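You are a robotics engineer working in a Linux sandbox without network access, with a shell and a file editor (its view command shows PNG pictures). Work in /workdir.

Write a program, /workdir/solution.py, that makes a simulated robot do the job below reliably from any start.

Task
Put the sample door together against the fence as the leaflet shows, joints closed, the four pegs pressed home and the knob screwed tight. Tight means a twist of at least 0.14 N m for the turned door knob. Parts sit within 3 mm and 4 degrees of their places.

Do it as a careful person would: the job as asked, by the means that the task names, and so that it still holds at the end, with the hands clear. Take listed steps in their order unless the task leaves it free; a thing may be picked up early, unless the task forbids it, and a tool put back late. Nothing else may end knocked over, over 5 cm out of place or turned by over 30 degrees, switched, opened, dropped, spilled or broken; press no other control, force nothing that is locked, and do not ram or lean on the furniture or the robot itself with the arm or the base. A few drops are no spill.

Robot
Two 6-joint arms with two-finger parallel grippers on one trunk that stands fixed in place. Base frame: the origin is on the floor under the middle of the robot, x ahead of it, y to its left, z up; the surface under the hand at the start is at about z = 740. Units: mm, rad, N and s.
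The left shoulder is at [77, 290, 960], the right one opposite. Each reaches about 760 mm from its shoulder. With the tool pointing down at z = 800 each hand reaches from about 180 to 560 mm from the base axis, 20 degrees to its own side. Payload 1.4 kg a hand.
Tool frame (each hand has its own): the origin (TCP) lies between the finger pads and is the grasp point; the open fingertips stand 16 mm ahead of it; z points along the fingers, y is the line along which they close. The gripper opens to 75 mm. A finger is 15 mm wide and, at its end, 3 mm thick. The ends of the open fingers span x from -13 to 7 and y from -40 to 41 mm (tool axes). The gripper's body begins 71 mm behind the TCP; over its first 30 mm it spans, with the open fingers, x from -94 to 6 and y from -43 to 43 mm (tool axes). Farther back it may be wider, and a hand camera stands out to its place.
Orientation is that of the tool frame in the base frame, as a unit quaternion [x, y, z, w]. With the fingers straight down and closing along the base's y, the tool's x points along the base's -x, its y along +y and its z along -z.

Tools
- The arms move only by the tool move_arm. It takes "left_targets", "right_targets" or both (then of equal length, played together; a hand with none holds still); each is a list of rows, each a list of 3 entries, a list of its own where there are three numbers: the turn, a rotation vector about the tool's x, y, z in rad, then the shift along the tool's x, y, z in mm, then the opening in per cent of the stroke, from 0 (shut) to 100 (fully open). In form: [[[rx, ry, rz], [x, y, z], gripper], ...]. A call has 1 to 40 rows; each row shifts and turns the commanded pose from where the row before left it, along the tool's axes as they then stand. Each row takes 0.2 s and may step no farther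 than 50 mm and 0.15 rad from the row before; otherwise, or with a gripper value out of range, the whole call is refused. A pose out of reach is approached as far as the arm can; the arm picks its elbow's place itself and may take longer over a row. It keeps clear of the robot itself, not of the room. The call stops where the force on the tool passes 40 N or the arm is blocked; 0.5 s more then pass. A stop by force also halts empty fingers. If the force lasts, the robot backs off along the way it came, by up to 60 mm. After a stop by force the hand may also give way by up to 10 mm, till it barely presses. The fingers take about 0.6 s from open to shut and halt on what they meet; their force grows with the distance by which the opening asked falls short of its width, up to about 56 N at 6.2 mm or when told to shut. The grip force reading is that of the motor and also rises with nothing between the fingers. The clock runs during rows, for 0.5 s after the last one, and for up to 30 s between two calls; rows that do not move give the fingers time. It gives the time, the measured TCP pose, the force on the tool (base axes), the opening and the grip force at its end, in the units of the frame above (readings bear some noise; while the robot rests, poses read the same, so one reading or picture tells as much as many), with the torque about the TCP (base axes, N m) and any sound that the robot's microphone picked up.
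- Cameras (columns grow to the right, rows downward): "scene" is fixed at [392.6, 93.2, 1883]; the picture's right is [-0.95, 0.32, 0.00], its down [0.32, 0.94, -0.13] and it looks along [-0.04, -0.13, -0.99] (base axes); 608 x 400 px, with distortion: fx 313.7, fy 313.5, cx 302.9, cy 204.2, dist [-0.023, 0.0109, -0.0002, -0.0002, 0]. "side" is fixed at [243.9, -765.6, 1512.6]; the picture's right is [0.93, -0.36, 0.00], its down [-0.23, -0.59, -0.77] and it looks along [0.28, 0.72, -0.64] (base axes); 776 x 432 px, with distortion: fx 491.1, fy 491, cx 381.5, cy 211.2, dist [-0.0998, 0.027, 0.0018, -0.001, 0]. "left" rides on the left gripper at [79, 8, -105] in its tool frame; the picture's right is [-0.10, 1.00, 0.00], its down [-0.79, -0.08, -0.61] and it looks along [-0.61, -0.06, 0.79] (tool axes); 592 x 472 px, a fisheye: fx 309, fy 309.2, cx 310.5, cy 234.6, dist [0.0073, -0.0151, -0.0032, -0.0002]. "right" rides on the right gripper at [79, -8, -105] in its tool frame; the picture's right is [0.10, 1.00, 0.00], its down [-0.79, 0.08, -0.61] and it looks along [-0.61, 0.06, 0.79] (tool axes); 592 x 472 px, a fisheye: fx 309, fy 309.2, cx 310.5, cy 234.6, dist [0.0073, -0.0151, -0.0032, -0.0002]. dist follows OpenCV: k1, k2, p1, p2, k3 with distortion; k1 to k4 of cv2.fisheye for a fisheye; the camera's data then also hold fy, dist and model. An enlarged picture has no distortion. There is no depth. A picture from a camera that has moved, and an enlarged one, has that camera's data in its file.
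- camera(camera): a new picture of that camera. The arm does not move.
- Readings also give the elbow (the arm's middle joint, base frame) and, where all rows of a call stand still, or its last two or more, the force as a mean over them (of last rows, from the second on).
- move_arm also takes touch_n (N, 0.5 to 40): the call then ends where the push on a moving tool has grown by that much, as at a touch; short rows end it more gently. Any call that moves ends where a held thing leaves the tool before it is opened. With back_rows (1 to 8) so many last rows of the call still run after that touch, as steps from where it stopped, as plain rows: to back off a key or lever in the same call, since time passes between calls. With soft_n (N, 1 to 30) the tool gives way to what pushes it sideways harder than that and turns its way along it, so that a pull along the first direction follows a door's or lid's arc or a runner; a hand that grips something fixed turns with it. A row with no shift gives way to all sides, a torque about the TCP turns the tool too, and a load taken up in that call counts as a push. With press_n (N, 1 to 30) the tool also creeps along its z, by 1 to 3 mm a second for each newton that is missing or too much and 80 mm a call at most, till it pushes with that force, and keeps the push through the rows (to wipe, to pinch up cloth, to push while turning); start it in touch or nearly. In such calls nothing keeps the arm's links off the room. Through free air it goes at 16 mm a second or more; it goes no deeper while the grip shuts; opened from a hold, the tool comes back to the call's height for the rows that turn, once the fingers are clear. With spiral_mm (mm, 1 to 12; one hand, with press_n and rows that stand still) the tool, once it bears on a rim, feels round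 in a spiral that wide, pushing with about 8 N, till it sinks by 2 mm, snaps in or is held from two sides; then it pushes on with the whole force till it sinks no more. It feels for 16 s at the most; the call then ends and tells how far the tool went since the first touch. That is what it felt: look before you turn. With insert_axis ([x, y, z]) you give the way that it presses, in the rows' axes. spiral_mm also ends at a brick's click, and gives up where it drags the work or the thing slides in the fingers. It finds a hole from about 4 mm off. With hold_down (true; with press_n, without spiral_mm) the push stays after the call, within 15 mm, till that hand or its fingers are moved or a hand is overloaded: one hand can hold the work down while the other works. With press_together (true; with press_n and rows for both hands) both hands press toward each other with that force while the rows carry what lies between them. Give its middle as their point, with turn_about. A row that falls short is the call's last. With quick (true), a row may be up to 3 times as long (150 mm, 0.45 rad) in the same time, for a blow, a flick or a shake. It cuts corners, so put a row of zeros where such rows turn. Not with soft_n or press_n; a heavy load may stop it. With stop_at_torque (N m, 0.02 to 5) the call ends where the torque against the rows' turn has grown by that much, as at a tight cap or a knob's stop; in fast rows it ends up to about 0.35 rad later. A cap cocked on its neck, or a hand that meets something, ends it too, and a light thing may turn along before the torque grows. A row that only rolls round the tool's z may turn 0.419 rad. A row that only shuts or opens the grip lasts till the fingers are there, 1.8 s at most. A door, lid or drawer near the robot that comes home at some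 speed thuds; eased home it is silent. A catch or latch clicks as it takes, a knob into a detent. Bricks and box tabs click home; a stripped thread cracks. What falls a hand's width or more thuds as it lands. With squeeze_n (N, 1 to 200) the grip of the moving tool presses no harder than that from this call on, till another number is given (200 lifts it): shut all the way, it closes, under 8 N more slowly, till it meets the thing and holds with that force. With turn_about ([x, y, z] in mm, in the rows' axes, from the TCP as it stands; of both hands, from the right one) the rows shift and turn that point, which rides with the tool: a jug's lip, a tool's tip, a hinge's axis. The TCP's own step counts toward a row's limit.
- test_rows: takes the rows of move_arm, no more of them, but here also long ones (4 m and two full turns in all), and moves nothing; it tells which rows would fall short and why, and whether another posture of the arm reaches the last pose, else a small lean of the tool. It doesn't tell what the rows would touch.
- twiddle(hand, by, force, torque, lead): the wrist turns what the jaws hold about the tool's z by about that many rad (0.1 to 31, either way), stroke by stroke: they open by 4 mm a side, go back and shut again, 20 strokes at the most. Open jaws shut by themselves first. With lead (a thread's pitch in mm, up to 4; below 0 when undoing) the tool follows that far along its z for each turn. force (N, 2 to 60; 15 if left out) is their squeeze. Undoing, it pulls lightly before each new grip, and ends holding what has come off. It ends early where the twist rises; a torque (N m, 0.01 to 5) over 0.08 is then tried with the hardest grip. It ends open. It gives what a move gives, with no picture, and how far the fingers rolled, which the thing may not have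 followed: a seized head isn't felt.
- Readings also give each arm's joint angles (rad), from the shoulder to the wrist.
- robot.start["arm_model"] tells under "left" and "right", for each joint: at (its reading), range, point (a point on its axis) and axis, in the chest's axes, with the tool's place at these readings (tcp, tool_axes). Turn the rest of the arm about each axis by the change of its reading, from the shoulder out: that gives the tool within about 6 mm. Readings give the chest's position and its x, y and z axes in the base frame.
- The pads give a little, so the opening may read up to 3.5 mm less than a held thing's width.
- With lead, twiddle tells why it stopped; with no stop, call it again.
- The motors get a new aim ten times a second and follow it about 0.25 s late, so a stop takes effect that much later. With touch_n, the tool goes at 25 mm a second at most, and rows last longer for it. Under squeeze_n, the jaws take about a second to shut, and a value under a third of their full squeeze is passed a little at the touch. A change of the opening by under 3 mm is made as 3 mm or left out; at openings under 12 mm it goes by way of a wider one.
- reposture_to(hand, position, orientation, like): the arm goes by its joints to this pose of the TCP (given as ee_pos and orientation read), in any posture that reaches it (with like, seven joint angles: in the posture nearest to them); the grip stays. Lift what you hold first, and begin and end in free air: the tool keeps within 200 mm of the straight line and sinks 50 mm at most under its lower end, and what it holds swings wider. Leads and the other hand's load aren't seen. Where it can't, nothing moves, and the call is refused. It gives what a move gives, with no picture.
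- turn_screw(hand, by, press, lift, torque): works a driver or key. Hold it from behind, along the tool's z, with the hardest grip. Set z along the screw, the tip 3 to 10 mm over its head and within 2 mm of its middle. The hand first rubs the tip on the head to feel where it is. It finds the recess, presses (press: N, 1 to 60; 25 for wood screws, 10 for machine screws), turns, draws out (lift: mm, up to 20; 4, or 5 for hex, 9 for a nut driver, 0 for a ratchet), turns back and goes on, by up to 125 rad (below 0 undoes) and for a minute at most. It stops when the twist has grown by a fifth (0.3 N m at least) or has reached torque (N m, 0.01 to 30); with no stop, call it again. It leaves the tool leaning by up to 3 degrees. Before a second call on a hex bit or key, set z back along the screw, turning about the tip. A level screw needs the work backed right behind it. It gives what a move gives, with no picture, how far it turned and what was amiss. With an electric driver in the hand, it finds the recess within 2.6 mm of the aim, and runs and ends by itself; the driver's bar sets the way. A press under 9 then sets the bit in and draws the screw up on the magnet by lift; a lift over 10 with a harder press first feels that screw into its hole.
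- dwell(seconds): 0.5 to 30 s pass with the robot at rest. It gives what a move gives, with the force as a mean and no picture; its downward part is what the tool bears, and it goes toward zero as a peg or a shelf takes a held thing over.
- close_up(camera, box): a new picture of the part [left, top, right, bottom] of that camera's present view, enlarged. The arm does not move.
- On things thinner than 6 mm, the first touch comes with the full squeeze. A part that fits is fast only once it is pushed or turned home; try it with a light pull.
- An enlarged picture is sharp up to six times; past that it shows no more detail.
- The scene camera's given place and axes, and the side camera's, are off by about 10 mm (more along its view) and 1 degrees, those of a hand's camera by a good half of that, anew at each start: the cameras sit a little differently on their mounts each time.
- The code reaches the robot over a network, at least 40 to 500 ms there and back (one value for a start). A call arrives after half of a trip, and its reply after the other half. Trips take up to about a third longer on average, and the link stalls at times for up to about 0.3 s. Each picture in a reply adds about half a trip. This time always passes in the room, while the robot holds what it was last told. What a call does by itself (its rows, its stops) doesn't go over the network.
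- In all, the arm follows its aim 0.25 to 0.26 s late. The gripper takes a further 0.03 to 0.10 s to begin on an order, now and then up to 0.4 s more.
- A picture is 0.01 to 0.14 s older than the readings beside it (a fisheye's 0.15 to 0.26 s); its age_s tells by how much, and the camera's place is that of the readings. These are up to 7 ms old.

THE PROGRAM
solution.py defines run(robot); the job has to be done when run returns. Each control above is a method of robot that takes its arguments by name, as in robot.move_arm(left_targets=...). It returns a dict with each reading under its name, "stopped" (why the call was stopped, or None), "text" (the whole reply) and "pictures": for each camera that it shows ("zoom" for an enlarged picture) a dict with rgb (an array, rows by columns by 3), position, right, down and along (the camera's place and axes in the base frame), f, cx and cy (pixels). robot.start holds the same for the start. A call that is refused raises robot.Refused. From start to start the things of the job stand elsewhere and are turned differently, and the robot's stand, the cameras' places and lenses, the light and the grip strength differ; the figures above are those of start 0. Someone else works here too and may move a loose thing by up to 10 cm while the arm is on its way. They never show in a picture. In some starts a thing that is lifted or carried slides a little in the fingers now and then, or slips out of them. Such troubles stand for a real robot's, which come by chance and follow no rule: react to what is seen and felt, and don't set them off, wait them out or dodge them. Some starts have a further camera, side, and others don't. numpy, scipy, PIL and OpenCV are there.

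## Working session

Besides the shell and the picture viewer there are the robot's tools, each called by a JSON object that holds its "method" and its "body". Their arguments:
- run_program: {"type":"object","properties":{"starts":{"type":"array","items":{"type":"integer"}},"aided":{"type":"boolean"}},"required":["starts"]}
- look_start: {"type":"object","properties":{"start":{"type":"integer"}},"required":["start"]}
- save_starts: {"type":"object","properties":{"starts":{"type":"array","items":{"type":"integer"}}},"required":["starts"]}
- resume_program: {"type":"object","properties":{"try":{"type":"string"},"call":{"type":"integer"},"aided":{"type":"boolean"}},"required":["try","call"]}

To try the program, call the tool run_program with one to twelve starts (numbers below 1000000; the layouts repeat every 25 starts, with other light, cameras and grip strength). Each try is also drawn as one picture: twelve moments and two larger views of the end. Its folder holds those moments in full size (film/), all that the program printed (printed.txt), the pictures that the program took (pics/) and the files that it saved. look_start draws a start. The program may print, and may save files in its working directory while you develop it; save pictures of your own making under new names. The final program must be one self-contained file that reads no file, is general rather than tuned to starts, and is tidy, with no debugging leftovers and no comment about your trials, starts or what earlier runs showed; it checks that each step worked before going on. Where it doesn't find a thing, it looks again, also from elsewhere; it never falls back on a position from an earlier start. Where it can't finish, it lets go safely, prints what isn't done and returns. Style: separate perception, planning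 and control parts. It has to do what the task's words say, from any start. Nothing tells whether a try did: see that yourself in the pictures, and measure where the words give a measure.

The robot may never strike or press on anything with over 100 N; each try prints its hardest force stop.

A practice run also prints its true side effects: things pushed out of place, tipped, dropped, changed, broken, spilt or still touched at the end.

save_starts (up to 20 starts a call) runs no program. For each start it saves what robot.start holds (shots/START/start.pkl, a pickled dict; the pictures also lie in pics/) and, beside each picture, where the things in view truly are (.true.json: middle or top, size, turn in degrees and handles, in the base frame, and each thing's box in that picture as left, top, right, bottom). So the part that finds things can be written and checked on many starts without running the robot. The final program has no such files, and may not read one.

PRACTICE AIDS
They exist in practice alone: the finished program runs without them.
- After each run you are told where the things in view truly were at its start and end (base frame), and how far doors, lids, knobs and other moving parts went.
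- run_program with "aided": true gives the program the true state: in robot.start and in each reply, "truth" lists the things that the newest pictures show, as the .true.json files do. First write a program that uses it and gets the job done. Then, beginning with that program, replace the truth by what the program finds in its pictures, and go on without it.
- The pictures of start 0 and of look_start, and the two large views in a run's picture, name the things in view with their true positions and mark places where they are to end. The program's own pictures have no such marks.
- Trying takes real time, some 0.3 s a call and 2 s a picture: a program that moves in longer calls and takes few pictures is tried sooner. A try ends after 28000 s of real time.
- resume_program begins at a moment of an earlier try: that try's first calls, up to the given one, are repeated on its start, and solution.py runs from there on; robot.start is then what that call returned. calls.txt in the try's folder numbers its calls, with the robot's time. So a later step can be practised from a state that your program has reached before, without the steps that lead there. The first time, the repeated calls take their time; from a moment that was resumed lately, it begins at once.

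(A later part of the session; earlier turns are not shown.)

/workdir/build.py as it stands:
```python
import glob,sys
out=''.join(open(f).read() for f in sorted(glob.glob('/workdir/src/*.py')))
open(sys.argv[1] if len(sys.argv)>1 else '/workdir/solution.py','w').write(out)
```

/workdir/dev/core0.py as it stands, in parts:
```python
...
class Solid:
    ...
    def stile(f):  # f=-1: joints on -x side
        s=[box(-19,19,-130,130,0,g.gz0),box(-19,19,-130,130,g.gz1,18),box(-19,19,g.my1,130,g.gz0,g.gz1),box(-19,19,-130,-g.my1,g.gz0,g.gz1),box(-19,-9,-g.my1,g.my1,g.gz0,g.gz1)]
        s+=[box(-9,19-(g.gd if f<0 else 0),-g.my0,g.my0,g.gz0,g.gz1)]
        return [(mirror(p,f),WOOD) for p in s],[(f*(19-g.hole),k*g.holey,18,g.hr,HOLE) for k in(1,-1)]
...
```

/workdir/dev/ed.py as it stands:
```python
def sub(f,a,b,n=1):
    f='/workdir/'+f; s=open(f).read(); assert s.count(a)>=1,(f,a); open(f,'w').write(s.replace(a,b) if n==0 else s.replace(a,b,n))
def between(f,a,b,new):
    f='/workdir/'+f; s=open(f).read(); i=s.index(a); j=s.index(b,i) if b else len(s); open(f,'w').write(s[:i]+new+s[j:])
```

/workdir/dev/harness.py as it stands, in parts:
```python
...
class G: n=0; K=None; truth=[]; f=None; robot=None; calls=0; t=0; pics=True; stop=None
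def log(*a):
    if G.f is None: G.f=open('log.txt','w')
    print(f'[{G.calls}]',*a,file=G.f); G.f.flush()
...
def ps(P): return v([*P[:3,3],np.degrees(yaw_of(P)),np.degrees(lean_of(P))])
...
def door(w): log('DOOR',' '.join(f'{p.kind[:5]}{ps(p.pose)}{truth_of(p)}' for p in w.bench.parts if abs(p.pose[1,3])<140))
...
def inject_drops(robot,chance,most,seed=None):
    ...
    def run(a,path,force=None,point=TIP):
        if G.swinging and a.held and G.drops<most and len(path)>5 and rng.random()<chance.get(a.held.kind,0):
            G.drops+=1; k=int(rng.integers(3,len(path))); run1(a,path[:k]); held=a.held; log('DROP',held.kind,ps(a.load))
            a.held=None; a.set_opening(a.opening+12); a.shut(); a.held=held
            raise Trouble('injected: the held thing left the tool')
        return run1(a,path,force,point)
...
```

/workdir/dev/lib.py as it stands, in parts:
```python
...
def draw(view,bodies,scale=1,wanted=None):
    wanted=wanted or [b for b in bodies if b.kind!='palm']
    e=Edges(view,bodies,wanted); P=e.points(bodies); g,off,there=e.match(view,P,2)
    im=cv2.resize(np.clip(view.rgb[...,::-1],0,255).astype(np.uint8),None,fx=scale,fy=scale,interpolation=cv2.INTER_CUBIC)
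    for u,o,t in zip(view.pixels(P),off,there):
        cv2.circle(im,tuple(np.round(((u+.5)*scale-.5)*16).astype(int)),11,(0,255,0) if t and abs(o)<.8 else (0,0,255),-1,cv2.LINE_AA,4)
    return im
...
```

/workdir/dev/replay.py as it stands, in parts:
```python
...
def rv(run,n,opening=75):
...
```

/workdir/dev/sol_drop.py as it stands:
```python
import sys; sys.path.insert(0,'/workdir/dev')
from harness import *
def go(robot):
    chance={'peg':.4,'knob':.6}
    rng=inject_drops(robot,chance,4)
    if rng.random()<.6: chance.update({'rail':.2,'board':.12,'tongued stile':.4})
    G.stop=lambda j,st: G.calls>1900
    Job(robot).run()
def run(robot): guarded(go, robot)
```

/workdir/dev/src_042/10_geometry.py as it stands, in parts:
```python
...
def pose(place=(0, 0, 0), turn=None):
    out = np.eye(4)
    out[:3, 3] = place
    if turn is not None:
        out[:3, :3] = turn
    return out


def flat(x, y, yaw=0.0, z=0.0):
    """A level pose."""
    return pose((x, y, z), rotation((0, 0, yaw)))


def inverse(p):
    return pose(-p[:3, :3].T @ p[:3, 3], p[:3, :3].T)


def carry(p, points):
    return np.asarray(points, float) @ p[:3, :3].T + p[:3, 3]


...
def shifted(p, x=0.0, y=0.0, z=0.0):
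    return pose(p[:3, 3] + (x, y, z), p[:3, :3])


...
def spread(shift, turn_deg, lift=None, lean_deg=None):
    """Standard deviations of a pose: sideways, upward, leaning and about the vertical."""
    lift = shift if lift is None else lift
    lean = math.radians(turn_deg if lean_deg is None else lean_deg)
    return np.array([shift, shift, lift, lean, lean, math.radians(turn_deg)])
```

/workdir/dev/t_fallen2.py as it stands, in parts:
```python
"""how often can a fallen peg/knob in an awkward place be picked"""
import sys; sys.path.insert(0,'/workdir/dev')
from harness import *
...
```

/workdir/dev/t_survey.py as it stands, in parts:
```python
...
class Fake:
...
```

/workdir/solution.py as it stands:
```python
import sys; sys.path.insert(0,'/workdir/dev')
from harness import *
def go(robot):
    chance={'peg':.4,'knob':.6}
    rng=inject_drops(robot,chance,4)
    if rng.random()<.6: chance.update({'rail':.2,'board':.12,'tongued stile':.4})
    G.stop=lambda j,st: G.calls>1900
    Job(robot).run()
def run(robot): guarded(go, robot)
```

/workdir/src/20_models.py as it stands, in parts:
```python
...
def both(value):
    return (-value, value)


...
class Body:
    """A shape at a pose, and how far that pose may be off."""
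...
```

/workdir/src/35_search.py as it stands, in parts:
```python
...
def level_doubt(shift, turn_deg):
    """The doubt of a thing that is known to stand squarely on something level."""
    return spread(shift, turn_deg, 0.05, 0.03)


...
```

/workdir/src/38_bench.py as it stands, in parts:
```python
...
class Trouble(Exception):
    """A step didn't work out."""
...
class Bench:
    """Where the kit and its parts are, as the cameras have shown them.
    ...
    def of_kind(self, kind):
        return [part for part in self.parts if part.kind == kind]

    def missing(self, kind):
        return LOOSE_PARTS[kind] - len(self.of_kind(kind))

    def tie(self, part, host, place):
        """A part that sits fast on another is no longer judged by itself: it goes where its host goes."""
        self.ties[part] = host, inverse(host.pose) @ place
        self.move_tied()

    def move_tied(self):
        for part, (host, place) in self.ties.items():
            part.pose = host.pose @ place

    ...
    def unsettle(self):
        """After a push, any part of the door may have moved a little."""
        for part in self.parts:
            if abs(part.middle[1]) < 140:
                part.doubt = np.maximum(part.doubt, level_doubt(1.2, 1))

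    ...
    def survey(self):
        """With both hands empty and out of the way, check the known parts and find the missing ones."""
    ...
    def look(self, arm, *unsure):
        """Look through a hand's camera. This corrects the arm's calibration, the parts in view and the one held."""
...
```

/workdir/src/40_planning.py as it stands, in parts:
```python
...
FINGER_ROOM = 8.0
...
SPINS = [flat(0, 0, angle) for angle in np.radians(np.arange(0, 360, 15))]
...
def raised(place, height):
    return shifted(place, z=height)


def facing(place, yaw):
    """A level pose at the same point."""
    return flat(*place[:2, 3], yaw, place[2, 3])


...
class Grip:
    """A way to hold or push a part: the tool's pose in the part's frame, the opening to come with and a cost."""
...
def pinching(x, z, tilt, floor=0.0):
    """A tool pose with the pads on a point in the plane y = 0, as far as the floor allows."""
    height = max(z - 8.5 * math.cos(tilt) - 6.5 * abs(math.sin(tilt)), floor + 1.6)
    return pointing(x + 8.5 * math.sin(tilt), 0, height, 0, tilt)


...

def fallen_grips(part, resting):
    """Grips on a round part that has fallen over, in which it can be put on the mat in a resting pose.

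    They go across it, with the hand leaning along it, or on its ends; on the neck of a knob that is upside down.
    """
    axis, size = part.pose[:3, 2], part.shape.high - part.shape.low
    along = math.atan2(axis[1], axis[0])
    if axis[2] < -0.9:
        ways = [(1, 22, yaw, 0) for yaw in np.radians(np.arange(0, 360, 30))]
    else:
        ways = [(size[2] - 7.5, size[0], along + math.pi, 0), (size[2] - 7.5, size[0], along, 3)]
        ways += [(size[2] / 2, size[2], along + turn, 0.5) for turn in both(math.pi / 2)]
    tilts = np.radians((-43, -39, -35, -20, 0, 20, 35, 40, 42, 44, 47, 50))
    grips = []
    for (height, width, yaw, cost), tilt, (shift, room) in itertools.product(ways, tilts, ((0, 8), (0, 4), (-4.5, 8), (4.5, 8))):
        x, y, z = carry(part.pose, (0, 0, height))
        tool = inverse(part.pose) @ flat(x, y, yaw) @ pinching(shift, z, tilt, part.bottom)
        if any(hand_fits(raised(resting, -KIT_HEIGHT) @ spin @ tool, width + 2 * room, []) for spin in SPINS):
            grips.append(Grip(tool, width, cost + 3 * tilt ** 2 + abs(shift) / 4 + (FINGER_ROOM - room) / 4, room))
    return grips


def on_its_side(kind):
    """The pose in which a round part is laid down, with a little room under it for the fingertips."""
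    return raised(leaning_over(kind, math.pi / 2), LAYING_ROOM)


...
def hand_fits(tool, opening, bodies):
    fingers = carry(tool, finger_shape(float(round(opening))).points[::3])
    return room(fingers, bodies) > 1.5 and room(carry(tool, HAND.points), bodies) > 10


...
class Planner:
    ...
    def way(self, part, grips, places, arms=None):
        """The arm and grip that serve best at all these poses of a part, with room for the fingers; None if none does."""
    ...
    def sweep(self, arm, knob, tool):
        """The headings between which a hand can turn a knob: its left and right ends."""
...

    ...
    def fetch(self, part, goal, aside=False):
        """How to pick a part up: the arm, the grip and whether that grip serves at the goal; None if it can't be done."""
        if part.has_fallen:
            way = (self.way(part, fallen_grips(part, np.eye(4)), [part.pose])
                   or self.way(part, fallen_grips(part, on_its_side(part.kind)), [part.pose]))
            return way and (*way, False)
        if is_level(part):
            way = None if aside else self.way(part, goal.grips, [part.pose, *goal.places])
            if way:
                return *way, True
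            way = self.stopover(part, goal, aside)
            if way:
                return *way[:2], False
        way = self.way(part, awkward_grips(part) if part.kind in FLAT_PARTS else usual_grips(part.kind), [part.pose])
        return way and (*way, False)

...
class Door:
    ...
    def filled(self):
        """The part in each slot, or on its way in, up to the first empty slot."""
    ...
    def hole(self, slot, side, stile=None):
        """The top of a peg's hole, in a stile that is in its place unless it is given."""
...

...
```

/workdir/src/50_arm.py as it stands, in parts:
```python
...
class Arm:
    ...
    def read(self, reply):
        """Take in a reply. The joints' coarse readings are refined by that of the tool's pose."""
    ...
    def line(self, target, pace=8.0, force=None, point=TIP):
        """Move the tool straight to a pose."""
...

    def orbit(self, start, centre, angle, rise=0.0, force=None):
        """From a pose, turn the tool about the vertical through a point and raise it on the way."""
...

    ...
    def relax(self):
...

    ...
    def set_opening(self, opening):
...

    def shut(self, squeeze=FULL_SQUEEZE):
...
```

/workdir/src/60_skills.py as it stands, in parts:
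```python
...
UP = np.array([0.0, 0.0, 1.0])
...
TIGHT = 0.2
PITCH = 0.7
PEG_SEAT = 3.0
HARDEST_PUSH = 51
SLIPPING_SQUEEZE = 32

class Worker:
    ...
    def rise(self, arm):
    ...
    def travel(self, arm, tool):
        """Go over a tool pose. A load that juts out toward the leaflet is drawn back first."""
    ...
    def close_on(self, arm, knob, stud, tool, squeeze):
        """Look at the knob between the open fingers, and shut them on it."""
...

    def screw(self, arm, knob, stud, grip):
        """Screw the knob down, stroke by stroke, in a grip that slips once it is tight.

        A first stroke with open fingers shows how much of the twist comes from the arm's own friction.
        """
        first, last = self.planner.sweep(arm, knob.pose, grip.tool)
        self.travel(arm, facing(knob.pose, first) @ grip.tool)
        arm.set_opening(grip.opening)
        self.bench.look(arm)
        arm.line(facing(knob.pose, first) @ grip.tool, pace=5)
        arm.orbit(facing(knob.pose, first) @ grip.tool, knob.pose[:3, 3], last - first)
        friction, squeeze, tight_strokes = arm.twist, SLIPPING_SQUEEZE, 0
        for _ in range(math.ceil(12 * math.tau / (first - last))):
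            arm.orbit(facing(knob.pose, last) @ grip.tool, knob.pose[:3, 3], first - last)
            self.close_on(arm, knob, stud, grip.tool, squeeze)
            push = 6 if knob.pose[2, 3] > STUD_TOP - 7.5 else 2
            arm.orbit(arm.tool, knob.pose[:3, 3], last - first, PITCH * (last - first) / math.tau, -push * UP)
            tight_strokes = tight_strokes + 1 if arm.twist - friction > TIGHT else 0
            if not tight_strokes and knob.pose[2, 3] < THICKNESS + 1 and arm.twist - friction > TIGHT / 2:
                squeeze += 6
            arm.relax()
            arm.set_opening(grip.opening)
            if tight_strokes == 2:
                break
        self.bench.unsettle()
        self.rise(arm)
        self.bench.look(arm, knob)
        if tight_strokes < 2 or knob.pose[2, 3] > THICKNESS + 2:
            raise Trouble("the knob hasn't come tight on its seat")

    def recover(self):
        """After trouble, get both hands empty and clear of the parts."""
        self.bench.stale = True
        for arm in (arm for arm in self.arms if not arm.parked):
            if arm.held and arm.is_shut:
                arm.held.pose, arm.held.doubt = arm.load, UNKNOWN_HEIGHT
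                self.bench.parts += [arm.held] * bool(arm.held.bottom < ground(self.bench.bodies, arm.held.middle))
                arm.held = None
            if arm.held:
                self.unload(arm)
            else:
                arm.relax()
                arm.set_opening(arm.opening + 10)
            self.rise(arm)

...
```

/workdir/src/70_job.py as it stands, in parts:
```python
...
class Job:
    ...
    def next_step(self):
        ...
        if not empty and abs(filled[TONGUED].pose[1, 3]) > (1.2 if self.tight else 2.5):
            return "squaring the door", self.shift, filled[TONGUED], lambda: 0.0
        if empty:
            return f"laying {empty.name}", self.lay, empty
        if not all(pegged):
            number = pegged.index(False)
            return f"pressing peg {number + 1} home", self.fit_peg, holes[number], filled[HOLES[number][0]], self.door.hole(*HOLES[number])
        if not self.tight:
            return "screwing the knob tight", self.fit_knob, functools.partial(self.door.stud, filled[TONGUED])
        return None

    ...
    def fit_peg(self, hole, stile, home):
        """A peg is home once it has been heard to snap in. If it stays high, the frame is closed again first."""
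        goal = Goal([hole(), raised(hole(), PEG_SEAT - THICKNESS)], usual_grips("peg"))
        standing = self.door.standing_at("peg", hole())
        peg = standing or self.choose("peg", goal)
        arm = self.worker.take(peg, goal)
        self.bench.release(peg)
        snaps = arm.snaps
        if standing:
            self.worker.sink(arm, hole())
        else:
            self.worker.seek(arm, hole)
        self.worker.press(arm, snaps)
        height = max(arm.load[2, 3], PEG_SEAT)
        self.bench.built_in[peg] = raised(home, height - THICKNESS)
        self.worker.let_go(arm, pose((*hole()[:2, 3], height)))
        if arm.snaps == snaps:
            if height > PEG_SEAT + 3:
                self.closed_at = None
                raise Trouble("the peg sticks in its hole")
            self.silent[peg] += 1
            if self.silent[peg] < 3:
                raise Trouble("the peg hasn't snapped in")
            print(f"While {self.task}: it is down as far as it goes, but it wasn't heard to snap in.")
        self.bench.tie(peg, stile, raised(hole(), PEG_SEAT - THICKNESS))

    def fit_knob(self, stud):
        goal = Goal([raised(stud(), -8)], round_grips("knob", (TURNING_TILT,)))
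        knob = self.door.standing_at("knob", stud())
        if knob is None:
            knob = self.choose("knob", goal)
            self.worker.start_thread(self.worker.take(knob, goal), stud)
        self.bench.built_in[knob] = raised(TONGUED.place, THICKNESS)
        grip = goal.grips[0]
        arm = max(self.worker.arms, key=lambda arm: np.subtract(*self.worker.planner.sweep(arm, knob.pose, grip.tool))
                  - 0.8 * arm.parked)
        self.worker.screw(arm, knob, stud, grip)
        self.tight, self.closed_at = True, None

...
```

```bash
cd /workdir && cat > /tmp/e.py <<'E'
import sys; sys.path.insert(0,'/workdir/dev')
from ed import *
between('src/40_planning.py','def fallen_grips(','def on_its_side','''def fallen_grips(part, resting, hemmed_in=False):
    """Grips on a round part that has fallen over, in which it can be put on the mat in a resting pose.

    They go across it, with the hand leaning along it, or on its ends; on the neck of a knob that is upside down.
    One that is hemmed in may be taken anywhere along it, and by the edge of the fingertips.
    """
    axis, size = part.pose[:3, 2], part.shape.high - part.shape.low
    along = math.atan2(axis[1], axis[0])
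    if axis[2] < -0.9:
        ways = [(1, 22, yaw, 0) for yaw in np.radians(np.arange(0, 360, 30))]
    else:
        heights = (size[2] - 7.5, size[2] / 2, 8) if hemmed_in and part.kind == "peg" else (size[2] - 7.5,)
        ways = [(height, size[0], along + turn, cost) for height in heights for turn, cost in ((math.pi, 0), (0, 3))]
        ways += [(size[2] / 2, size[2], along + turn, 0.5) for turn in both(math.pi / 2)]
    tilts = np.radians((-43, -39, -35, -20, 0, 20, 35, 40, 42, 44, 47, 50))
    offsets = [(0, 8), (0, 4), (-4.5, 8), (4.5, 8)] + [(-6, 4), (6, 4), (-7.5, 4), (0, 2.5)] * hemmed_in
    grips = []
    for (height, width, yaw, cost), tilt, (shift, room) in itertools.product(ways, tilts, offsets):
        x, y, z = carry(part.pose, (0, 0, height))
        tool = inverse(part.pose) @ flat(x, y, yaw) @ pinching(shift, z, tilt, part.bottom)
        if any(hand_fits(raised(resting, -KIT_HEIGHT) @ spin @ tool, width + 2 * room, []) for spin in SPINS):
            grips.append(Grip(tool, width, cost + 3 * tilt ** 2 + abs(shift) / 4 + (FINGER_ROOM - room) / 4, room))
    return grips


''')
sub('src/40_planning.py','''            way = (self.way(part, fallen_grips(part, np.eye(4)), [part.pose])
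                   or self.way(part, fallen_grips(part, on_its_side(part.kind)), [part.pose]))
            return way and (*way, False)
''','''            lying = on_its_side(part.kind)
            ways = (self.way(part, fallen_grips(part, *case), [part.pose]) for case in ((np.eye(4),), (lying,), (lying, True)))
            return next(((*way, False) for way in ways if way), None)
''')
E
python3 /tmp/e.py; export OMP_NUM_THREADS=1 OPENBLAS_NUM_THREADS=1; time python3 dev/t_fallen2.py 14 q
```

```text
26 of 80
peg (90 -134 0 z0): FAIL 1s
peg (90 -134 180 z0): FAIL 1s
peg (90 -142 155 z0): FAIL 1s
peg (90 -142 -25 z0): FAIL 1s
peg (90 -148 90 z0): FAIL 1s
peg (90 -148 -90 z0): FAIL 1s
peg (152 -300 90 z-17): FAIL 1s
peg (152 -300 -90 z-17): FAIL 1s
peg (152 -200 90 z-17): FAIL 1s
peg (152 -200 -90 z-17): FAIL 1s
peg (170 -300 45 z-17): FAIL 1s
peg (170 -170 0 z-17): FAIL 1s
peg (170 -170 45 z-17): FAIL 1s
peg (170 -170 90 z-17): FAIL 1s
peg (170 -170 180 z-17): FAIL 1s
peg (170 -50 0 z-17): FAIL 1s
peg (170 -50 45 z-17): FAIL 1s
peg (170 -50 90 z-17): FAIL 1s
peg (170 -50 180 z-17): FAIL 1s
peg (-152 -300 90 z-17): FAIL 1s
peg (-152 -300 -90 z-17): FAIL 1s
peg (-152 -100 90 z-17): FAIL 1s
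peg (-152 -100 -90 z-17): FAIL 1s
peg (120 -150 0 z0): FAIL 1s
peg (120 -150 90 z0): FAIL 1s
peg (120 -150 180 z0): FAIL 1s
real	0m24.222s
user	0m44.604s
sys	0m1.036s
```

```bash
cd /workdir && for r in 050_start609 050_start617 050_start601 050_start604 050_start607 050_start612 050_start622 042_start401 042_start415 042_start421; do [ -f runs/$r/log.txt ] || continue; echo $r; awk '/screwing the knob/{f=1} f' runs/$r/log.txt | grep -E "orbit -|TROUBLE|=====" | sed -E 's/.*orbit (-[0-9]+).*tw ([-0-9.]+).* w([0-9.]+) g([0-9.]+).*/\2@\4/; s/.*TROUBLE/!/; s/.*===== (.{10}).*/[\1]/' | tr '\n' ' ' | cut -c1-900; echo; done
```

```text
050_start609
[screwing t] 0.07@59.7 0.04@0.0 0.04@28.2 0.06@28.8 0.08@29.4 0.10@28.3 0.06@29.0 0.04@28.9 0.08@29.8 0.05@28.7 0.18@29.4 0.61@35.7 ! the frame isn't where it was [pushing th] ! the frame isn't where it was ! the frame isn't where it was ! the frame isn't where it was ! the frame isn't where it was [screwing t] 0.00@0.1 0.47@29.3 ! the right arm stopped short: stopped in row 25 (right hand): the held thing left the tool; the commanded pose is now the measured one [pushing th] [bringing t] [pushing th] [screwing t] 0.06@0.0 0.46@28.7 0.44@29.3 [pushing th] [pushing th] [squaring t] [None t=236] 

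050_start617
[screwing t] ! injected: the held thing left the tool ! injected: the held thing left the tool ! injected: the held thing left the tool [screwing t] 0.07@51.4 0.02@0.1 0.07@29.1 0.07@28.0 0.07@29.9 0.09@28.7 0.06@29.5 0.06@29.6 0.03@27.3 0.04@29.6 0.45@30.5 0.64@30.5 [pushing th] [squaring t] 

050_start601
[screwing t] ! the knob has gone from under the hand ! injected: the held thing left the tool ! injected: the held thing left the tool ! injected: the held thing left the tool [pushing th] [screwing t] 0.08@59.6 0.03@0.0 0.03@30.0 0.07@27.9 0.07@28.4 0.07@28.8 0.07@28.5 0.10@27.9 0.08@27.9 0.08@28.7 0.43@28.0 0.48@28.2 [pushing th] [squaring t] [None t=212] 

050_start604
[screwing t] 0.05@51.4 0.00@0.2 0.08@29.5 0.08@27.9 0.06@28.1 0.08@30.6 0.07@28.6 0.07@28.0 0.05@29.7 0.04@28.0 0.41@30.7 0.39@28.4 [pushing th] [squaring t] [None t=193] 

050_start607
[screwing t] 0.10@50.5 0.05@0.2 0.06@29.7 0.05@29.4 0.07@29.1 0.07@29.8 0.07@28.1 0.07@29.2 0.04@29.3 0.05@29.1 0.25@29.9 0.42@34.9 0.30@34.7 [pushing th] [pushing th] [None t=149] 

050_start612
[screwing t] 0.10@55.0 0.06@0.0 0.05@30.0 0.07@30.9 0.08@30.3 0.04@30.5 0.04@28.2 0.04@32.4 0.11@31.5 0.06@32.9 0.80@33.0 0.42@31.4 [pushing th] [pushing th] [squaring t] [None t=193] 

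050_start622
[screwing t] ! injected: the held thing left the tool 0.04@58.4 0.04@0.0 0.08@29.1 0.06@28.9 0.08@28.1 0.07@28.5 0.05@28.4 0.09@27.3 0.06@28.2 0.04@28.8 0.32@29.2 0.31@29.0 [pushing th] [pushing th] [squaring t] [None t=195] 

042_start401
[screwing t] 0.06@59.4 0.01@0.2 0.03@27.7 0.08@28.6 0.09@28.1 0.06@28.4 0.06@28.5 0.08@28.3 0.06@28.2 0.04@28.5 0.35@28.9 0.34@27.8 [pushing th] [squaring t] [None t=143] 

042_start415
[screwing t] 0.08@50.4 0.06@0.1 0.08@28.9 0.07@28.0 0.07@29.8 0.05@29.9 0.07@29.8 0.04@29.4 0.08@28.2 0.05@27.9 0.23@28.7 0.33@34.3 0.34@34.0 [pushing th] [pushing th] [None t=159] 

042_start421
[screwing t] 0.03@55.2 0.05@0.0 0.06@27.6 0.09@28.0 0.07@27.7 0.08@32.5 0.08@27.8 0.07@27.6 0.07@28.2 0.08@28.0 0.67@29.3 0.70@27.8 [pushing th] [pushing th] [squaring t] [None t=131] 
```

```bash
cd /workdir && awk '/screwing the knob/{f=1} f' runs/050_start609/log.txt | grep -A14 "tw 0.61" | cut -c1-330 | head -16; echo; awk '/screwing the knob/{f=1} f' runs/050_start617/log.txt | grep -A16 "tw 0.45" | cut -c1-330; sed -n '/^def fit_alone/,/^def /p' src/30_vision.py
```

```text
[881] orbit -215 -> (-78.4 6.7 43.4 -66.9 11.1) lag(-0.5 1.9 -0.3 1.0 -0.2 4.4) tw 0.61 M(0.01 -0.07 0.61) F(-3.9 -1.5 1.5) w29.8 g35.7
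[884] orbit 215 -> (-71.5 -1.6 46.5 144.6 11.2) lag(-0.3 1.8 -1.0 0.8 0.7 -1.1) tw -0.06 M(0.06 0.03 -0.06) F(-4.2 -2.0 0.1) w46.7 g0.0
[885] look TROUBLE the frame isn't where it was
[888] line (-71.3 -0.7 77.5 144.9 11.2) err (0.9 1.0 0.4 -0.0 -0.0 -0.1) F(0.0 0.2 -1.3)
[889] swing r (-333.2 -478.2 231.6 -58.1 5.2) err (-3.1 -2.2 -0.3 -0.1 0.4 -1.1)
[893] survey grooved(104.6 -0.8 0.0 -1.9 0.0) rail(10.0 -108.8 0.0 -1.9 0.0) rail(17.4 113.1 0.0 178.1 0.0) board(67.7 0.4 0.0 -1.9 0.0) board(31.7 1.6 0.0 -1.9 0.0) board(-4.3 2.8 0.0 -1.9 0.0) board(-40.3 4.0 0.0 -1.9 0.0) tongued(-77.3 5.2 0.1 -1.9 0.0) peg(95.0 -110.6 3.0 -1.8 0.0) peg(102.3 109.3 3.0 -2.0 0.0) peg(-74.9 -10
[894] swing r (-119.4 -73.5 77.6 -1.9 32.0) err (-0.6 3.7 -0.5 0.1 0.0 0.4)
[895] look #197 r (-119.4 -77.5 77.8 -2.4 32.0) sh 0.83/1257 d(-0.7 -0.3 -0.3 -0.1 0.0 -0.0) n1 | tongued (-78.3 5.6 0.1 -3.0 0.0) 0.96/335 T(0.8 -0.5 -0.6 -3.0 0.0)
[895] inspect tongued stile (-78.3 5.6 0.1 -3.0 0.0)
[897] line (-121.9 -72.2 21.6 -3.0 32.0) err (-0.3 3.4 1.0 0.4 -0.4 0.3) F(0.3 -0.6 1.2)
[898] settle 1x left (-0.3 0.3 0.4 0.2 -0.1 -0.2)
[899] line (-106.5 -74.8 21.5 -0.4 32.0) err (4.1 -2.7 -0.2 0.3 -0.4 -0.4) F(-3.8 -2.5 2.6)
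[900] line (-105.1 -76.5 21.4 -0.0 32.0) err (6.0 -3.6 0.1 0.4 -0.6 -0.4) F(-3.9 2.0 6.7) f(0 0 0)
[901] line (-105.1 -77.6 21.6 -0.0 32.0) err (2.7 -2.6 -0.0 0.1 -0.2 -0.2) F(-3.3 1.6 4.0) f(1 0 0)
[902] line (-104.1 -77.6 21.5 -0.0 32.0) err (1.6 -1.9 -0.5 -0.0 0.1 0.1) F(-11.5 -0.4 4.0) f(5 0 0)

[888] orbit -220 -> (-79.5 6.8 45.7 -74.6 11.8) lag(-0.0 2.1 -0.9 1.1 -0.4 3.8) tw 0.45 M(0.01 -0.07 0.45) F(-2.9 -2.1 0.3) w30.0 g30.5
[891] orbit 220 -> (-69.2 -4.0 46.0 139.8 11.2) lag(-0.3 1.5 -0.7 0.6 0.8 -0.6) tw -0.01 M(0.01 0.00 -0.01) F(-3.3 -2.7 0.4) w46.8 g0.1
[892] look #197 r (-68.9 -4.6 46.4 139.8 11.3) sh 0.48/608 d(0.4 -0.5 0.5 0.1 0.0 -0.0) n1 | knob (-73.3 0.6 21.0 -0.0 0.0) 0.34/65 T(-3.7 4.4 -3.0 -82.0 0.0)
[895] settle 3x left (0.3 -0.7 -1.1 0.4 -0.2 2.2)
[897] orbit -220 -> (-78.6 5.2 47.6 -78.8 10.8) lag(-0.3 2.1 -0.8 1.3 -0.4 3.9) tw 0.64 M(-0.04 -0.04 0.64) F(-3.1 -1.8 1.4) w30.0 g30.5
[900] line (-78.5 6.2 80.0 -78.5 10.8) err (-0.4 -0.3 -0.2 -0.1 0.1 -0.1) F(-0.1 0.4 -1.7)
[901] look #198 r (-77.6 6.3 80.6 -78.4 10.7) sh 0.49/530 d(0.5 -0.2 0.5 0.0 -0.1 -0.0) n1 | knob (-73.6 0.9 20.9 -0.0 0.0) 0.10/61 T(-3.4 4.1 -2.9 -82.0 0.0)
[904] swing r (-333.2 -420.9 228.6 -61.9 1.9) err (-2.6 -2.6 -1.4 0.4 0.1 -0.4)
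[908] survey grooved(104.8 -0.3 0.1 -1.7 0.0) rail(10.5 -108.5 0.1 -1.7 0.0) rail(17.2 113.4 0.1 178.3 0.0) board(67.8 0.8 0.1 -1.7 0.0) board(31.8 1.9 0.1 -1.7 0.0) board(-4.2 3.0 0.1 -1.7 0.0) board(-40.2 4.1 0.1 -1.7 0.0) tongued(-78.0 2.6 0.1 -3.1 0.0) peg(95.4 -110.1 3.1 -1.7 0.0) peg(102.1 109.8 3.1 -1.5 0.0) peg(-78.1 -10
[909] swing r (-121.8 -75.1 79.9 -3.1 32.0) err (-0.4 2.6 -0.5 -0.2 -0.2 0.4)
[910] look #199 r (-121.9 -78.1 79.5 -3.4 31.5) sh 0.72/1245 d(-0.4 -0.4 -1.0 -0.0 0.2 0.2) n1 | tongued (-77.1 4.7 0.1 -3.0 0.0) 0.94/331 T(-0.4 0.5 -0.6 -3.0 0.0)
[910] inspect tongued stile (-77.1 4.7 0.1 -3.0 0.0)
[912] line (-120.7 -73.2 21.6 -3.0 32.0) err (0.8 1.6 0.0 0.1 -0.2 0.2) F(0.9 -0.9 1.5)
[913] settle 1x left (-0.1 0.9 -0.4 -0.1 -0.0 0.1)
[914] line (-105.1 -77.7 21.5 -0.4 32.0) err (3.3 -2.2 -0.2 0.2 -0.2 -0.7) F(-4.1 -0.9 2.6)
[915] line (-103.5 -79.4 21.4 -0.0 32.0) err (2.8 -1.6 -0.4 0.1 -0.3 -0.6) F(-5.8 -0.3 3.9) f(0 0 0)
[916] line (-102.5 -79.7 21.3 -0.0 32.0) err (2.2 -1.3 -1.0 0.0 -0.0 -0.2) F(-10.1 -0.7 3.6) f(5 0 0)
def fit_alone(view, bodies, body, prior):
    """Fit one body to a view whose camera is known: from where it is, from where its colour shows and from farther
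    along its length. A later fit is kept if it is clearly the better one."""
    def attempt(start, centre, rival=None):
        body.pose = start
        fit = Fit(view, bodies, [body], {body: centre}, (4, 3, 2.5, 2))
        kept = fit if rival is None or fit.beats(rival, body) else rival
        body.pose = kept.poses[body]
        return kept

    covariance, view.covariance = view.covariance, FIXED_CAMERA
    best = attempt(body.pose, prior)
    if best.shares[body] < WELL_MET:
        body.pose = prior
        best = attempt(place_body(view, bodies, body), prior, best)
    shift = slide(view, bodies, body)
    if shift.any():
        best = attempt(shifted(body.pose, *shift), shifted(prior, *shift), best)
    view.covariance = covariance
    return best


def hand_bodies(tool, opening):
```

```bash
cd /workdir && cat > /tmp/e.py <<'E'
import sys; sys.path.insert(0,'/workdir/dev')
from ed import *
sub('src/38_bench.py','''    def move_tied(self):''','''    def fuse(self, host):
        """All that is built in so far has become one piece, which goes where one of its parts goes."""
        for part, place in self.built_in.items():
            if part is not host:
                self.tie(part, host, host.pose @ inverse(self.built_in[host]) @ place)

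    def move_tied(self):''')
sub('src/70_job.py','''self.fit_knob, functools.partial(self.door.stud, filled[TONGUED])''','''self.fit_knob, filled[TONGUED]''')
sub('src/70_job.py','''    def fit_knob(self, stud):
''','''    def fit_knob(self, stile):
        stud = functools.partial(self.door.stud, stile)
''')
sub('src/70_job.py','''        self.worker.screw(arm, knob, stud, grip)
''','''        self.worker.screw(arm, knob, stile, stud, grip)
        self.bench.fuse(stile)
''')
sub('src/70_job.py','''        self.bench.tie(peg, stile, raised(hole(), PEG_SEAT - THICKNESS))
''','''        self.bench.tie(peg, stile, raised(hole(), PEG_SEAT - THICKNESS))
        if all(peg in self.bench.ties for peg in self.bench.of_kind("peg")) and not self.bench.missing("peg"):
            self.bench.fuse(stile)
''')
between('src/60_skills.py','    def screw(','    def recover','''    def screw(self, arm, knob, stile, stud, grip):
        """Screw the knob down, stroke by stroke, in a grip that slips once it is tight.

        A first stroke with open fingers shows how much of the twist comes from the arm's own friction.
        A hard stroke may turn the whole door a little, so the stile is found anew after it.
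        """
        first, last = self.planner.sweep(arm, knob.pose, grip.tool)
        self.travel(arm, facing(knob.pose, first) @ grip.tool)
        arm.set_opening(grip.opening)
        self.bench.look(arm)
        arm.line(facing(knob.pose, first) @ grip.tool, pace=5)
        arm.orbit(facing(knob.pose, first) @ grip.tool, knob.pose[:3, 3], last - first)
        friction, squeeze, twists = arm.twist, SLIPPING_SQUEEZE, [0, 0]
        while min(twists[-2:]) < TIGHT and len(twists) < 12 * math.tau / (first - last):
            if min(twists[-2:]) > TIGHT / 2 and twists[-1] < TIGHT and knob.pose[2, 3] < THICKNESS + 1:
                squeeze += 6
            arm.orbit(facing(knob.pose, last) @ grip.tool, knob.pose[:3, 3], first - last)
            self.close_on(arm, knob, stud, grip.tool, squeeze)
            push = 6 if knob.pose[2, 3] > STUD_TOP - 7.5 else 2
            arm.orbit(arm.tool, knob.pose[:3, 3], last - first, PITCH * (last - first) / math.tau, -push * UP)
            twists.append(arm.twist - friction)
            arm.relax()
            arm.set_opening(grip.opening)
            if twists[-1] > TIGHT / 2:
                stile.doubt = level_doubt(4, 2.5)
                self.bench.look(arm, stile)
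                knob.pose = pose((*stud()[:2, 3], knob.pose[2, 3]))
        self.bench.unsettle()
        self.rise(arm)
        self.bench.look(arm, knob)
        if min(twists[-2:]) < TIGHT or knob.pose[2, 3] > THICKNESS + 2:
            raise Trouble("the knob hasn't come tight on its seat")

''')
sub('src/60_skills.py','SLIPPING_SQUEEZE = 32','SLIPPING_SQUEEZE = 30')
E
python3 /tmp/e.py
cat > /tmp/t.py <<'E'
import sys; sys.path.insert(0,'/workdir/dev')
from replay import *
for run,n in (('050_start617',197),('050_start617',198)):
    old=Bench.align; 
    def al(b,view,u):
        st=b.of_kind('tongued stile')[0]; b.built_in={p:q for p,q in b.built_in.items() if p.kind!='knob'}; b.fuse(st); 
        b.parts=[p for p in b.parts if p.kind!='knob']+[Body('knob',flat(-70,0,0,18),level_doubt(1,1))]
        print(ps(st.pose)); st.doubt=level_doubt(4,2.5); view.covariance=np.diag(spread(.6,.3)**2)
        f=old(b,view,[st]); b.move_tied(); print(run,n,f.share,f.shares[st],f.counts[st],ps(st.pose)); cv2.imwrite(f'/tmp/k{n}.jpg',draw(view,b.bodies+view.riders,1.2)); return f
    Bench.align=al; j,view=rv(run,n,47); Bench.align=old
E
python3 /tmp/t.py
```

```text
(-70.2 0.7 0.1 -0.1 0.0)
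050_start617 197 0.6226086956521739 0.5368731563421829 339 (-76.9 3.1 0.1 -2.8 0.0)
(-70.2 0.7 0.1 -0.1 0.0)
050_start617 198 0.5279642058165548 0.4230769230769231 182 (-77.9 1.5 0.1 -3.1 0.0)
```

```bash
cd /workdir && cat > /tmp/e.py <<'E'
import sys; sys.path.insert(0,'/workdir/dev')
from ed import *
sub('src/60_skills.py','''            push = 6 if knob.pose[2, 3] > STUD_TOP - 7.5 else 2
''','''            push, held = 6 if knob.pose[2, 3] > STUD_TOP - 7.5 else 2, inverse(arm.tool) @ knob.pose
''')
sub('src/60_skills.py','''            arm.relax()
            arm.set_opening(grip.opening)
            if twists[-1] > TIGHT / 2:
                stile.doubt = level_doubt(4, 2.5)
''','''            arm.relax()
            carried = gap(knob.pose, arm.tool @ held)[:2]
            arm.set_opening(grip.opening)
            if twists[-1] > TIGHT / 2:
                stile.pose, stile.doubt = shifted(stile.pose, *0.8 * carried), level_doubt(3, 2.5)
                self.bench.move_tied()
''')
sub('src/60_skills.py','''        A hard stroke may turn the whole door a little, so the stile is found anew after it.''','''        A hard stroke may swing the whole door a little, so the stile is found anew after it.''')
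E
python3 /tmp/e.py; grep -n "DROP\|TROUBLE\|STOP: [a-z]" runs/050_start601/log.txt | cut -c1-200 | head -20
```

```text
175:[164] move_arm {} STOP: stopped in row 6 (left hand): the held thing left the tool; the commanded pose is now the measured one [('t', 359.8)]
176:[164] line TROUBLE the left arm stopped short: stopped in row 6 (left hand): the held thing left the tool; the commanded pose is now the measured one
190:[181] move_arm {} STOP: stopped in row 6 (left hand): the held thing left the tool; the commanded pose is now the measured one [('t', 400.7)]
191:[181] line TROUBLE the left arm stopped short: stopped in row 6 (left hand): the held thing left the tool; the commanded pose is now the measured one
248:[235] move_arm {} STOP: stopped in row 1 (left hand): the force on the tool passed its limit at 40 N (the readings are from after the stop); the commanded pose is now the measured one [('t', 524.1
249:[235] pick TROUBLE the left arm stopped short: stopped in row 1 (left hand): the force on the tool passed its limit at 40 N (the readings are from after the stop); the commanded pose is now the me
639:[627] DROP peg (4.1 -76.8 51.2 29.5 0.7)
640:[629] swing TROUBLE injected: the held thing left the tool
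706:[705] pick TROUBLE the knob has gone from under the hand
722:[726] DROP knob (-83.1 -226.6 53.0 -56.5 0.9)
723:[728] swing TROUBLE injected: the held thing left the tool
738:[747] DROP knob (-72.0 -47.9 50.7 16.1 0.6)
739:[749] swing TROUBLE injected: the held thing left the tool
754:[768] DROP knob (-99.4 -169.8 47.4 19.1 7.9)
755:[770] swing TROUBLE injected: the held thing left the tool
```

```bash
cd /workdir && sed -n '168,176p;178,191p;232,262p' runs/050_start601/log.txt | sed -E 's/survey.*knob\([^)]*\)/survey/' | cut -c1-260
```

```text
[156] inspect board (34.4 306.8 -0.0 0.1 0.0)
[158] line (36.9 306.8 41.0 -89.9 0.0) err (0.3 0.3 -2.5 0.1 0.4 0.3) F(-0.2 0.1 1.6)
[159] look #42 l (36.9 306.6 42.9 -90.1 0.5) sh 0.53/1199 d(0.3 0.1 -0.5 -0.1 -0.1 0.1) n1 | board (34.5 306.8 -0.0 0.1 0.0) 0.60/394 T(1.0 -1.8 0.0 0.0 0.0) LOW board(-164 386)0.40/158
[160] line (37.0 306.8 19.0 -89.9 0.0) err (0.1 -0.1 -0.8 -0.1 0.3 0.0) F(-1.3 0.5 2.0)
[162] look #43 l (35.1 307.1 18.8 -89.8 0.2) sh 0.48/552 d(-0.3 0.0 0.1 0.0 0.1 -0.0) n1 | board (32.5 306.8 0.1 0.2 0.2) 0.55/300 T(-0.1 -1.8 -0.1 0.0 0.0) LOW board(-164 385)0.38/123
[162] pick board opening 40.3 force 59.1
[163] line (35.1 307.1 38.8 -89.8 0.2) err (1.7 0.1 3.6 -0.0 -0.8 0.0) F(-0.5 1.1 -2.2) load (30.5 306.7 16.5 0.2 0.9)
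[164] move_arm {} STOP: stopped in row 6 (left hand): the held thing left the tool; the commanded pose is now the measured one [('t', 359.8)]
[164] line TROUBLE the left arm stopped short: stopped in row 6 (left hand): the held thing left the tool; the commanded pose is now the measured one
[171] survey rail(21.0 -111.8 0.0 0.5 0.0) rail(20.7 112.5 0.0 179.5 0.0) board(76.0 0.4 -0.0 0.1 0.0) board(29.3 304.8 0.0 3.3 0.0)
[171] fetch board left grip (2.5 1.5 19.9 -90.0 10.0) open 57 final True
[171] fetch board left grip (2.5 1.5 19.9 -90.0 10.0) open 57 final True
[172] swing l (31.7 306.5 67.9 -86.7 10.0) err (-2.1 -4.6 -1.7 -0.3 -0.0 -1.0)
[173] look #44 l (35.0 309.5 69.2 -85.8 9.8) sh 0.50/1401 d(1.2 -1.5 -0.3 -0.1 -0.2 -0.2) n1 | board (28.6 305.0 0.0 3.4 0.0) 0.56/311 T(-0.1 -1.2 -0.0 3.0 0.0)
[173] inspect board (28.6 305.0 0.0 3.4 0.0)
[175] line (31.0 306.7 41.9 -86.6 10.0) err (0.2 -0.6 -0.1 -0.2 0.1 -0.1) F(0.3 -0.5 1.4)
[176] look #45 l (30.9 306.8 41.9 -86.6 9.8) sh 0.60/1054 d(0.1 -0.6 -0.0 -0.0 -0.0 -0.1) n1 | board (28.5 305.2 0.0 3.4 0.0) 0.65/438 T(0.0 -1.4 -0.0 3.0 0.0) LOW board(-165 385)0.40/124
[177] line (30.9 306.9 19.9 -86.6 10.0) err (0.3 0.1 -0.6 -0.1 0.1 0.3) F(0.3 -0.3 1.1)
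[179] look #46 l (30.7 307.0 20.9 -86.9 10.0) sh 0.65/562 d(-0.2 0.2 0.5 -0.0 0.0 0.1) n1 | board (28.2 305.4 0.5 3.3 0.3) 0.52/342 T(0.3 -1.6 -0.5 3.0 0.0)
[179] pick board opening 40.3 force 58.9
[180] line (30.7 307.0 40.9 -86.9 10.0) err (2.0 0.3 3.1 0.0 -0.6 -0.1) F(-0.3 -0.4 -2.6) load (26.0 305.1 17.4 3.4 0.5)
[181] move_arm {} STOP: stopped in row 6 (left hand): the held thing left the tool; the commanded pose is now the measured one [('t', 400.7)]
[181] line TROUBLE the left arm stopped short: stopped in row 6 (left hand): the held thing left the tool; the commanded pose is now the measured one
[224] line (7.9 3.8 16.6 -0.0 15.0) err (-2.1 5.1 -12.7 0.8 1.1 -0.2) F(-9.0 2.3 4.4) f(3 0 0)
[225] line (4.0 -1.2 33.4 0.2 16.1) err (-4.3 0.1 -0.2 0.2 0.5 -0.1) F(4.1 -2.9 -1.9)
[226] line (8.3 -1.3 68.2 0.3 16.6) err (-0.6 0.2 0.9 0.0 -0.0 0.1) F(-0.6 0.0 -1.7)
[227] look #54 l (8.6 -1.8 67.0 0.2 16.6) sh 0.74/1782 d(-0.3 -0.3 -0.3 0.1 0.0 -0.1) n1 | board (39.8 1.8 0.0 0.1 0.0) 0.69/467 T(-0.3 -0.8 -0.0 0.0 0.0)
[227] DOOR groov(113.2 0.4 -0.0 -0.0 0.0)T(-0.2 -0.4 0.0 0.0 0.0) rail(21.1 -111.4 0.0 0.4 0.0)T(-0.1 0.4 -0.0 0.0 0.0) rail(20.6 113.0 0.0 179.3 0.0)T(0.4 -1.0 -0.0 179.0 0.0) board(76.2 0.4 -0.0 -0.0 0.0)T(-0.7 0.6 0.0 0.0 0.0) board(40.2 0.4 -0.0 -0.0 0.0)T
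[227] ===== laying board 3 t=502 real=736
[227] fetch board None
[227] fetch board left grip (4.8 3.0 22.5 -90.0 23.5) open 58 final False
[227] fetch board left grip (4.8 3.0 22.5 -90.0 23.5) open 58 final False
[228] swing l (-172.3 384.4 68.3 82.4 23.5) err (0.7 2.1 2.6 0.1 -0.1 0.4)
[229] look #55 l (-171.0 382.4 65.0 82.1 23.4) sh 0.47/999 d(2.0 0.1 -0.7 0.0 -0.0 0.0) n1 | board (-166.9 385.6 -8.4 173.8 30.9) 0.47/489 T(0.7 -1.3 -0.1 174.0 32.0) LOW board(101 306)0.24/259
[229] inspect board (-166.9 385.6 -8.4 173.8 30.9)
[231] line (-176.7 383.6 34.9 83.8 23.5) err (1.3 -1.2 0.6 0.1 -0.4 0.0) F(0.5 -0.6 1.3)
[232] look #56 l (-177.1 384.6 34.4 83.7 23.3) sh 0.58/834 d(0.8 -0.1 0.1 0.0 -0.1 -0.1) n1 | board (-165.8 385.2 -7.9 173.8 31.6) 0.48/412 T(-0.4 -1.0 -0.4 174.0 32.0)
[233] line (-175.6 383.3 13.3 83.8 23.5) err (1.9 -1.5 0.5 -0.1 -0.2 -0.5) F(0.0 0.9 1.7)
[234] settle 1x left (1.0 -0.5 0.7 -0.0 -0.0 -0.6)
[235] move_arm {} STOP: stopped in row 1 (left hand): the force on the tool passed its limit at 40 N (the readings are from after the stop); the commanded pose is now the measured one [('t', 524.1), ('stops so far', '1, the hardest at 40 N')]
[235] pick TROUBLE the left arm stopped short: stopped in row 1 (left hand): the force on the tool passed its limit at 40 N (the readings are from after the stop); the commanded pose is now the measured one
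[238] line (-175.3 384.2 68.3 84.3 23.9) err (0.3 -0.0 1.8 0.2 -0.3 -0.2) F(0.4 -0.5 -2.4)
[239] swing l (-295.8 502.1 231.7 59.6 8.8) err (1.3 3.8 -2.8 -0.5 -0.6 0.3)
[243] survey rail(21.1 -111.4 0.0 0.4 0.0) rail(20.6 113.0 0.0 179.3 0.0) board(76.2 0.4 -0.0 -0.0 0.0) board(40.2 0.4 -0.0 -0.0 0.0)
[243] fetch board None
[243] fetch board left grip (4.6 2.9 19.4 -90.0 25.2) open 58 final False
[243] fetch board left grip (4.6 2.9 19.4 -90.0 25.2) open 58 final False
[244] swing l (-175.4 383.4 68.1 83.9 25.2) err (-1.7 -1.8 -1.0 0.2 0.2 0.1)
[245] look #57 l (-173.0 384.5 68.9 83.7 25.3) sh 0.45/778 d(0.6 -0.6 -0.2 0.0 -0.0 -0.1) n1 | board (-169.5 384.3 -15.6 176.5 6.8) 0.32/278 T(0.1 0.5 -1.0 176.0 0.0) LOW board(-170 384)0.32/278 board(105 306)0.24/259
[245] inspect board (-169.5 384.3 -15.6 176.5 6.8)
[245] fetch board left grip (2.9 -65.0 19.0 -90.0 3.4) open 57 final False
[246] swing l (-169.6 449.4 67.1 86.5 3.4) err (-2.4 1.5 -0.1 -0.4 -0.1 0.4)
[247] look #58 l (-164.8 448.1 67.7 86.0 3.6) sh 0.63/594 d(2.3 0.2 0.4 0.1 -0.3 -0.1) n1 | board (-169.7 385.9 -12.9 176.7 2.8) 0.46/304 T(-0.6 -1.4 -4.0 176.0 0.0)
[247] inspect board (-170.3 386.9 -17.0 176.4 0.0)
```

```bash
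cd /workdir && cat > /tmp/e.py <<'E'
import sys; sys.path.insert(0,'/workdir/dev')
from ed import *
sub('dev/harness.py','''            G.drops+=1; k=int(rng.integers(3,len(path))); run1(a,path[:k]); held=a.held; log('DROP',held.kind,ps(a.load))
            a.held=None; a.set_opening(a.opening+12); a.shut(); a.held=held
''','''            G.drops+=1; k=int(rng.integers(1,len(path)-1)); held=a.held; a.held=None; row0=Arm.row; n=[0]; wide=min(100,100*(a.opening+12)/STROKE)
            def row(b,target):
                n[0]+=1
                if n[0]>k: b.grip=wide
                return row0(b,target)
            Arm.row=row
            try: run1(a,path[:k+4])
            finally: Arm.row=row0
            a.shut(); a.held=held; log('DROP',held.kind,ps(a.load))
''')
E
python3 /tmp/e.py; export OMP_NUM_THREADS=1 OPENBLAS_NUM_THREADS=1; time python3 dev/t_survey.py 043_start500 043_start503 043_start508 043_start511 043_start513 043_start516 043_start523 043_start524 050_start601 050_start612 050_start619 050_start622
```

```text
043_start500  n13 med [-0.3 -0.4] worst kn [-0.9  0.7] z14 f930 23s
043_start503  n13 med [-0.3 -0.2] worst kn [-0.9  0.7] z14 f983 28s
043_start508  n13 med [-0.2  0. ] worst kn [-0.8  1.2] z14 f920 26s
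043_start511  n13 med [0.3 0.5] worst to [ 1.6 -1.2] z15 f930 25s
043_start513  n13 med [ 0.3 -0.4] worst ra [ 1.2 -0.1] z9 f891 37s
043_start516  n13 med [-0.4 -0.8] worst bo [-0.1 -1.6] z9 f932 29s
043_start523  n13 med [-0.1 -0. ] worst bo [ 0.8 -1.5] z9 f780 20s
043_start524  n13 med [-0.4 -0.3] worst bo [-2.4 -2.5] z9 f1117 30s
050_start601  n13 med [ 0.  -0.8] worst bo [ 1.9 -0.5] z-1 f1227 27s
050_start612  n12 med [ 0.8 -0.4] worst bo [ 1.7 -0.9] z9 f1246 28s
050_start619  n13 med [-0.7  0.5] worst to [-1.1  2.4] z14 f1253 31s
050_start622  n13 med [0.7 0.3] worst bo [2.3 0.9] z12 f924 22s
real	2m45.772s
user	5m19.152s
sys	0m2.936s
```

```bash
cd /workdir && grep -m1 survey runs/050_start612/log.txt | tr ')' '\n' | wc -l; grep -m1 survey runs/050_start612/log.txt; cat > /tmp/t.py <<'E'
import sys; sys.path.insert(0,'/workdir/dev')
from t_survey import *
from harness import ps
b=Bench(Fake('050_start612')); b.survey(); print([p.kind[:5]+ps(p.pose) for p in b.parts])
E
python3 /tmp/t.py
```

```text
13
[6] survey grooved(112.0 0.0 0.0 0.0 0.0) peg(5.0 -375.0 2.0 0.0 0.0) peg(43.0 -375.0 2.0 0.0 0.0) peg(81.0 -375.0 2.0 0.0 0.0) peg(119.0 -375.0 2.0 0.0 0.0) rail(38.8 -205.0 0.0 -0.1 0.0) rail(39.1 -280.3 0.0 -0.1 0.0) board(-114.2 306.0 0.0 -0.1 0.0) board(-60.7 344.0 0.0 0.2 0.0) board(35.0 306.1 0.0 0.0 0.0) board(109.4 305.8 0.0 -0.1 0.0) knob(-27.3 -337.8 -0.0 0.0 0.0)
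['groov(112.0 0.0 0.0 0.0 0.0)', 'peg(5.0 -375.0 2.0 0.0 0.0)', 'peg(43.0 -375.0 2.0 0.0 0.0)', 'peg(81.0 -375.0 2.0 0.0 0.0)', 'peg(119.0 -375.0 2.0 0.0 0.0)', 'rail(38.9 -205.0 0.0 -0.1 0.0)', 'rail(39.0 -280.3 0.0 -0.1 0.0)', 'board(-114.2 305.9 0.0 -0.1 0.0)', 'board(-60.7 344.0 0.0 0.2 0.0)', 'board(35.0 306.1 0.0 0.0 0.0)', 'board(109.4 305.8 0.0 -0.1 0.0)', 'knob(-27.3 -337.8 -0.0 0.0 0.0)']
```

```bash
cd /workdir && python3 build.py dev/solution_next.py && python3 -c "import ast;ast.parse(open('dev/solution_next.py').read())" && cp dev/sol_drop.py solution.py
```

```text
(no output)
```

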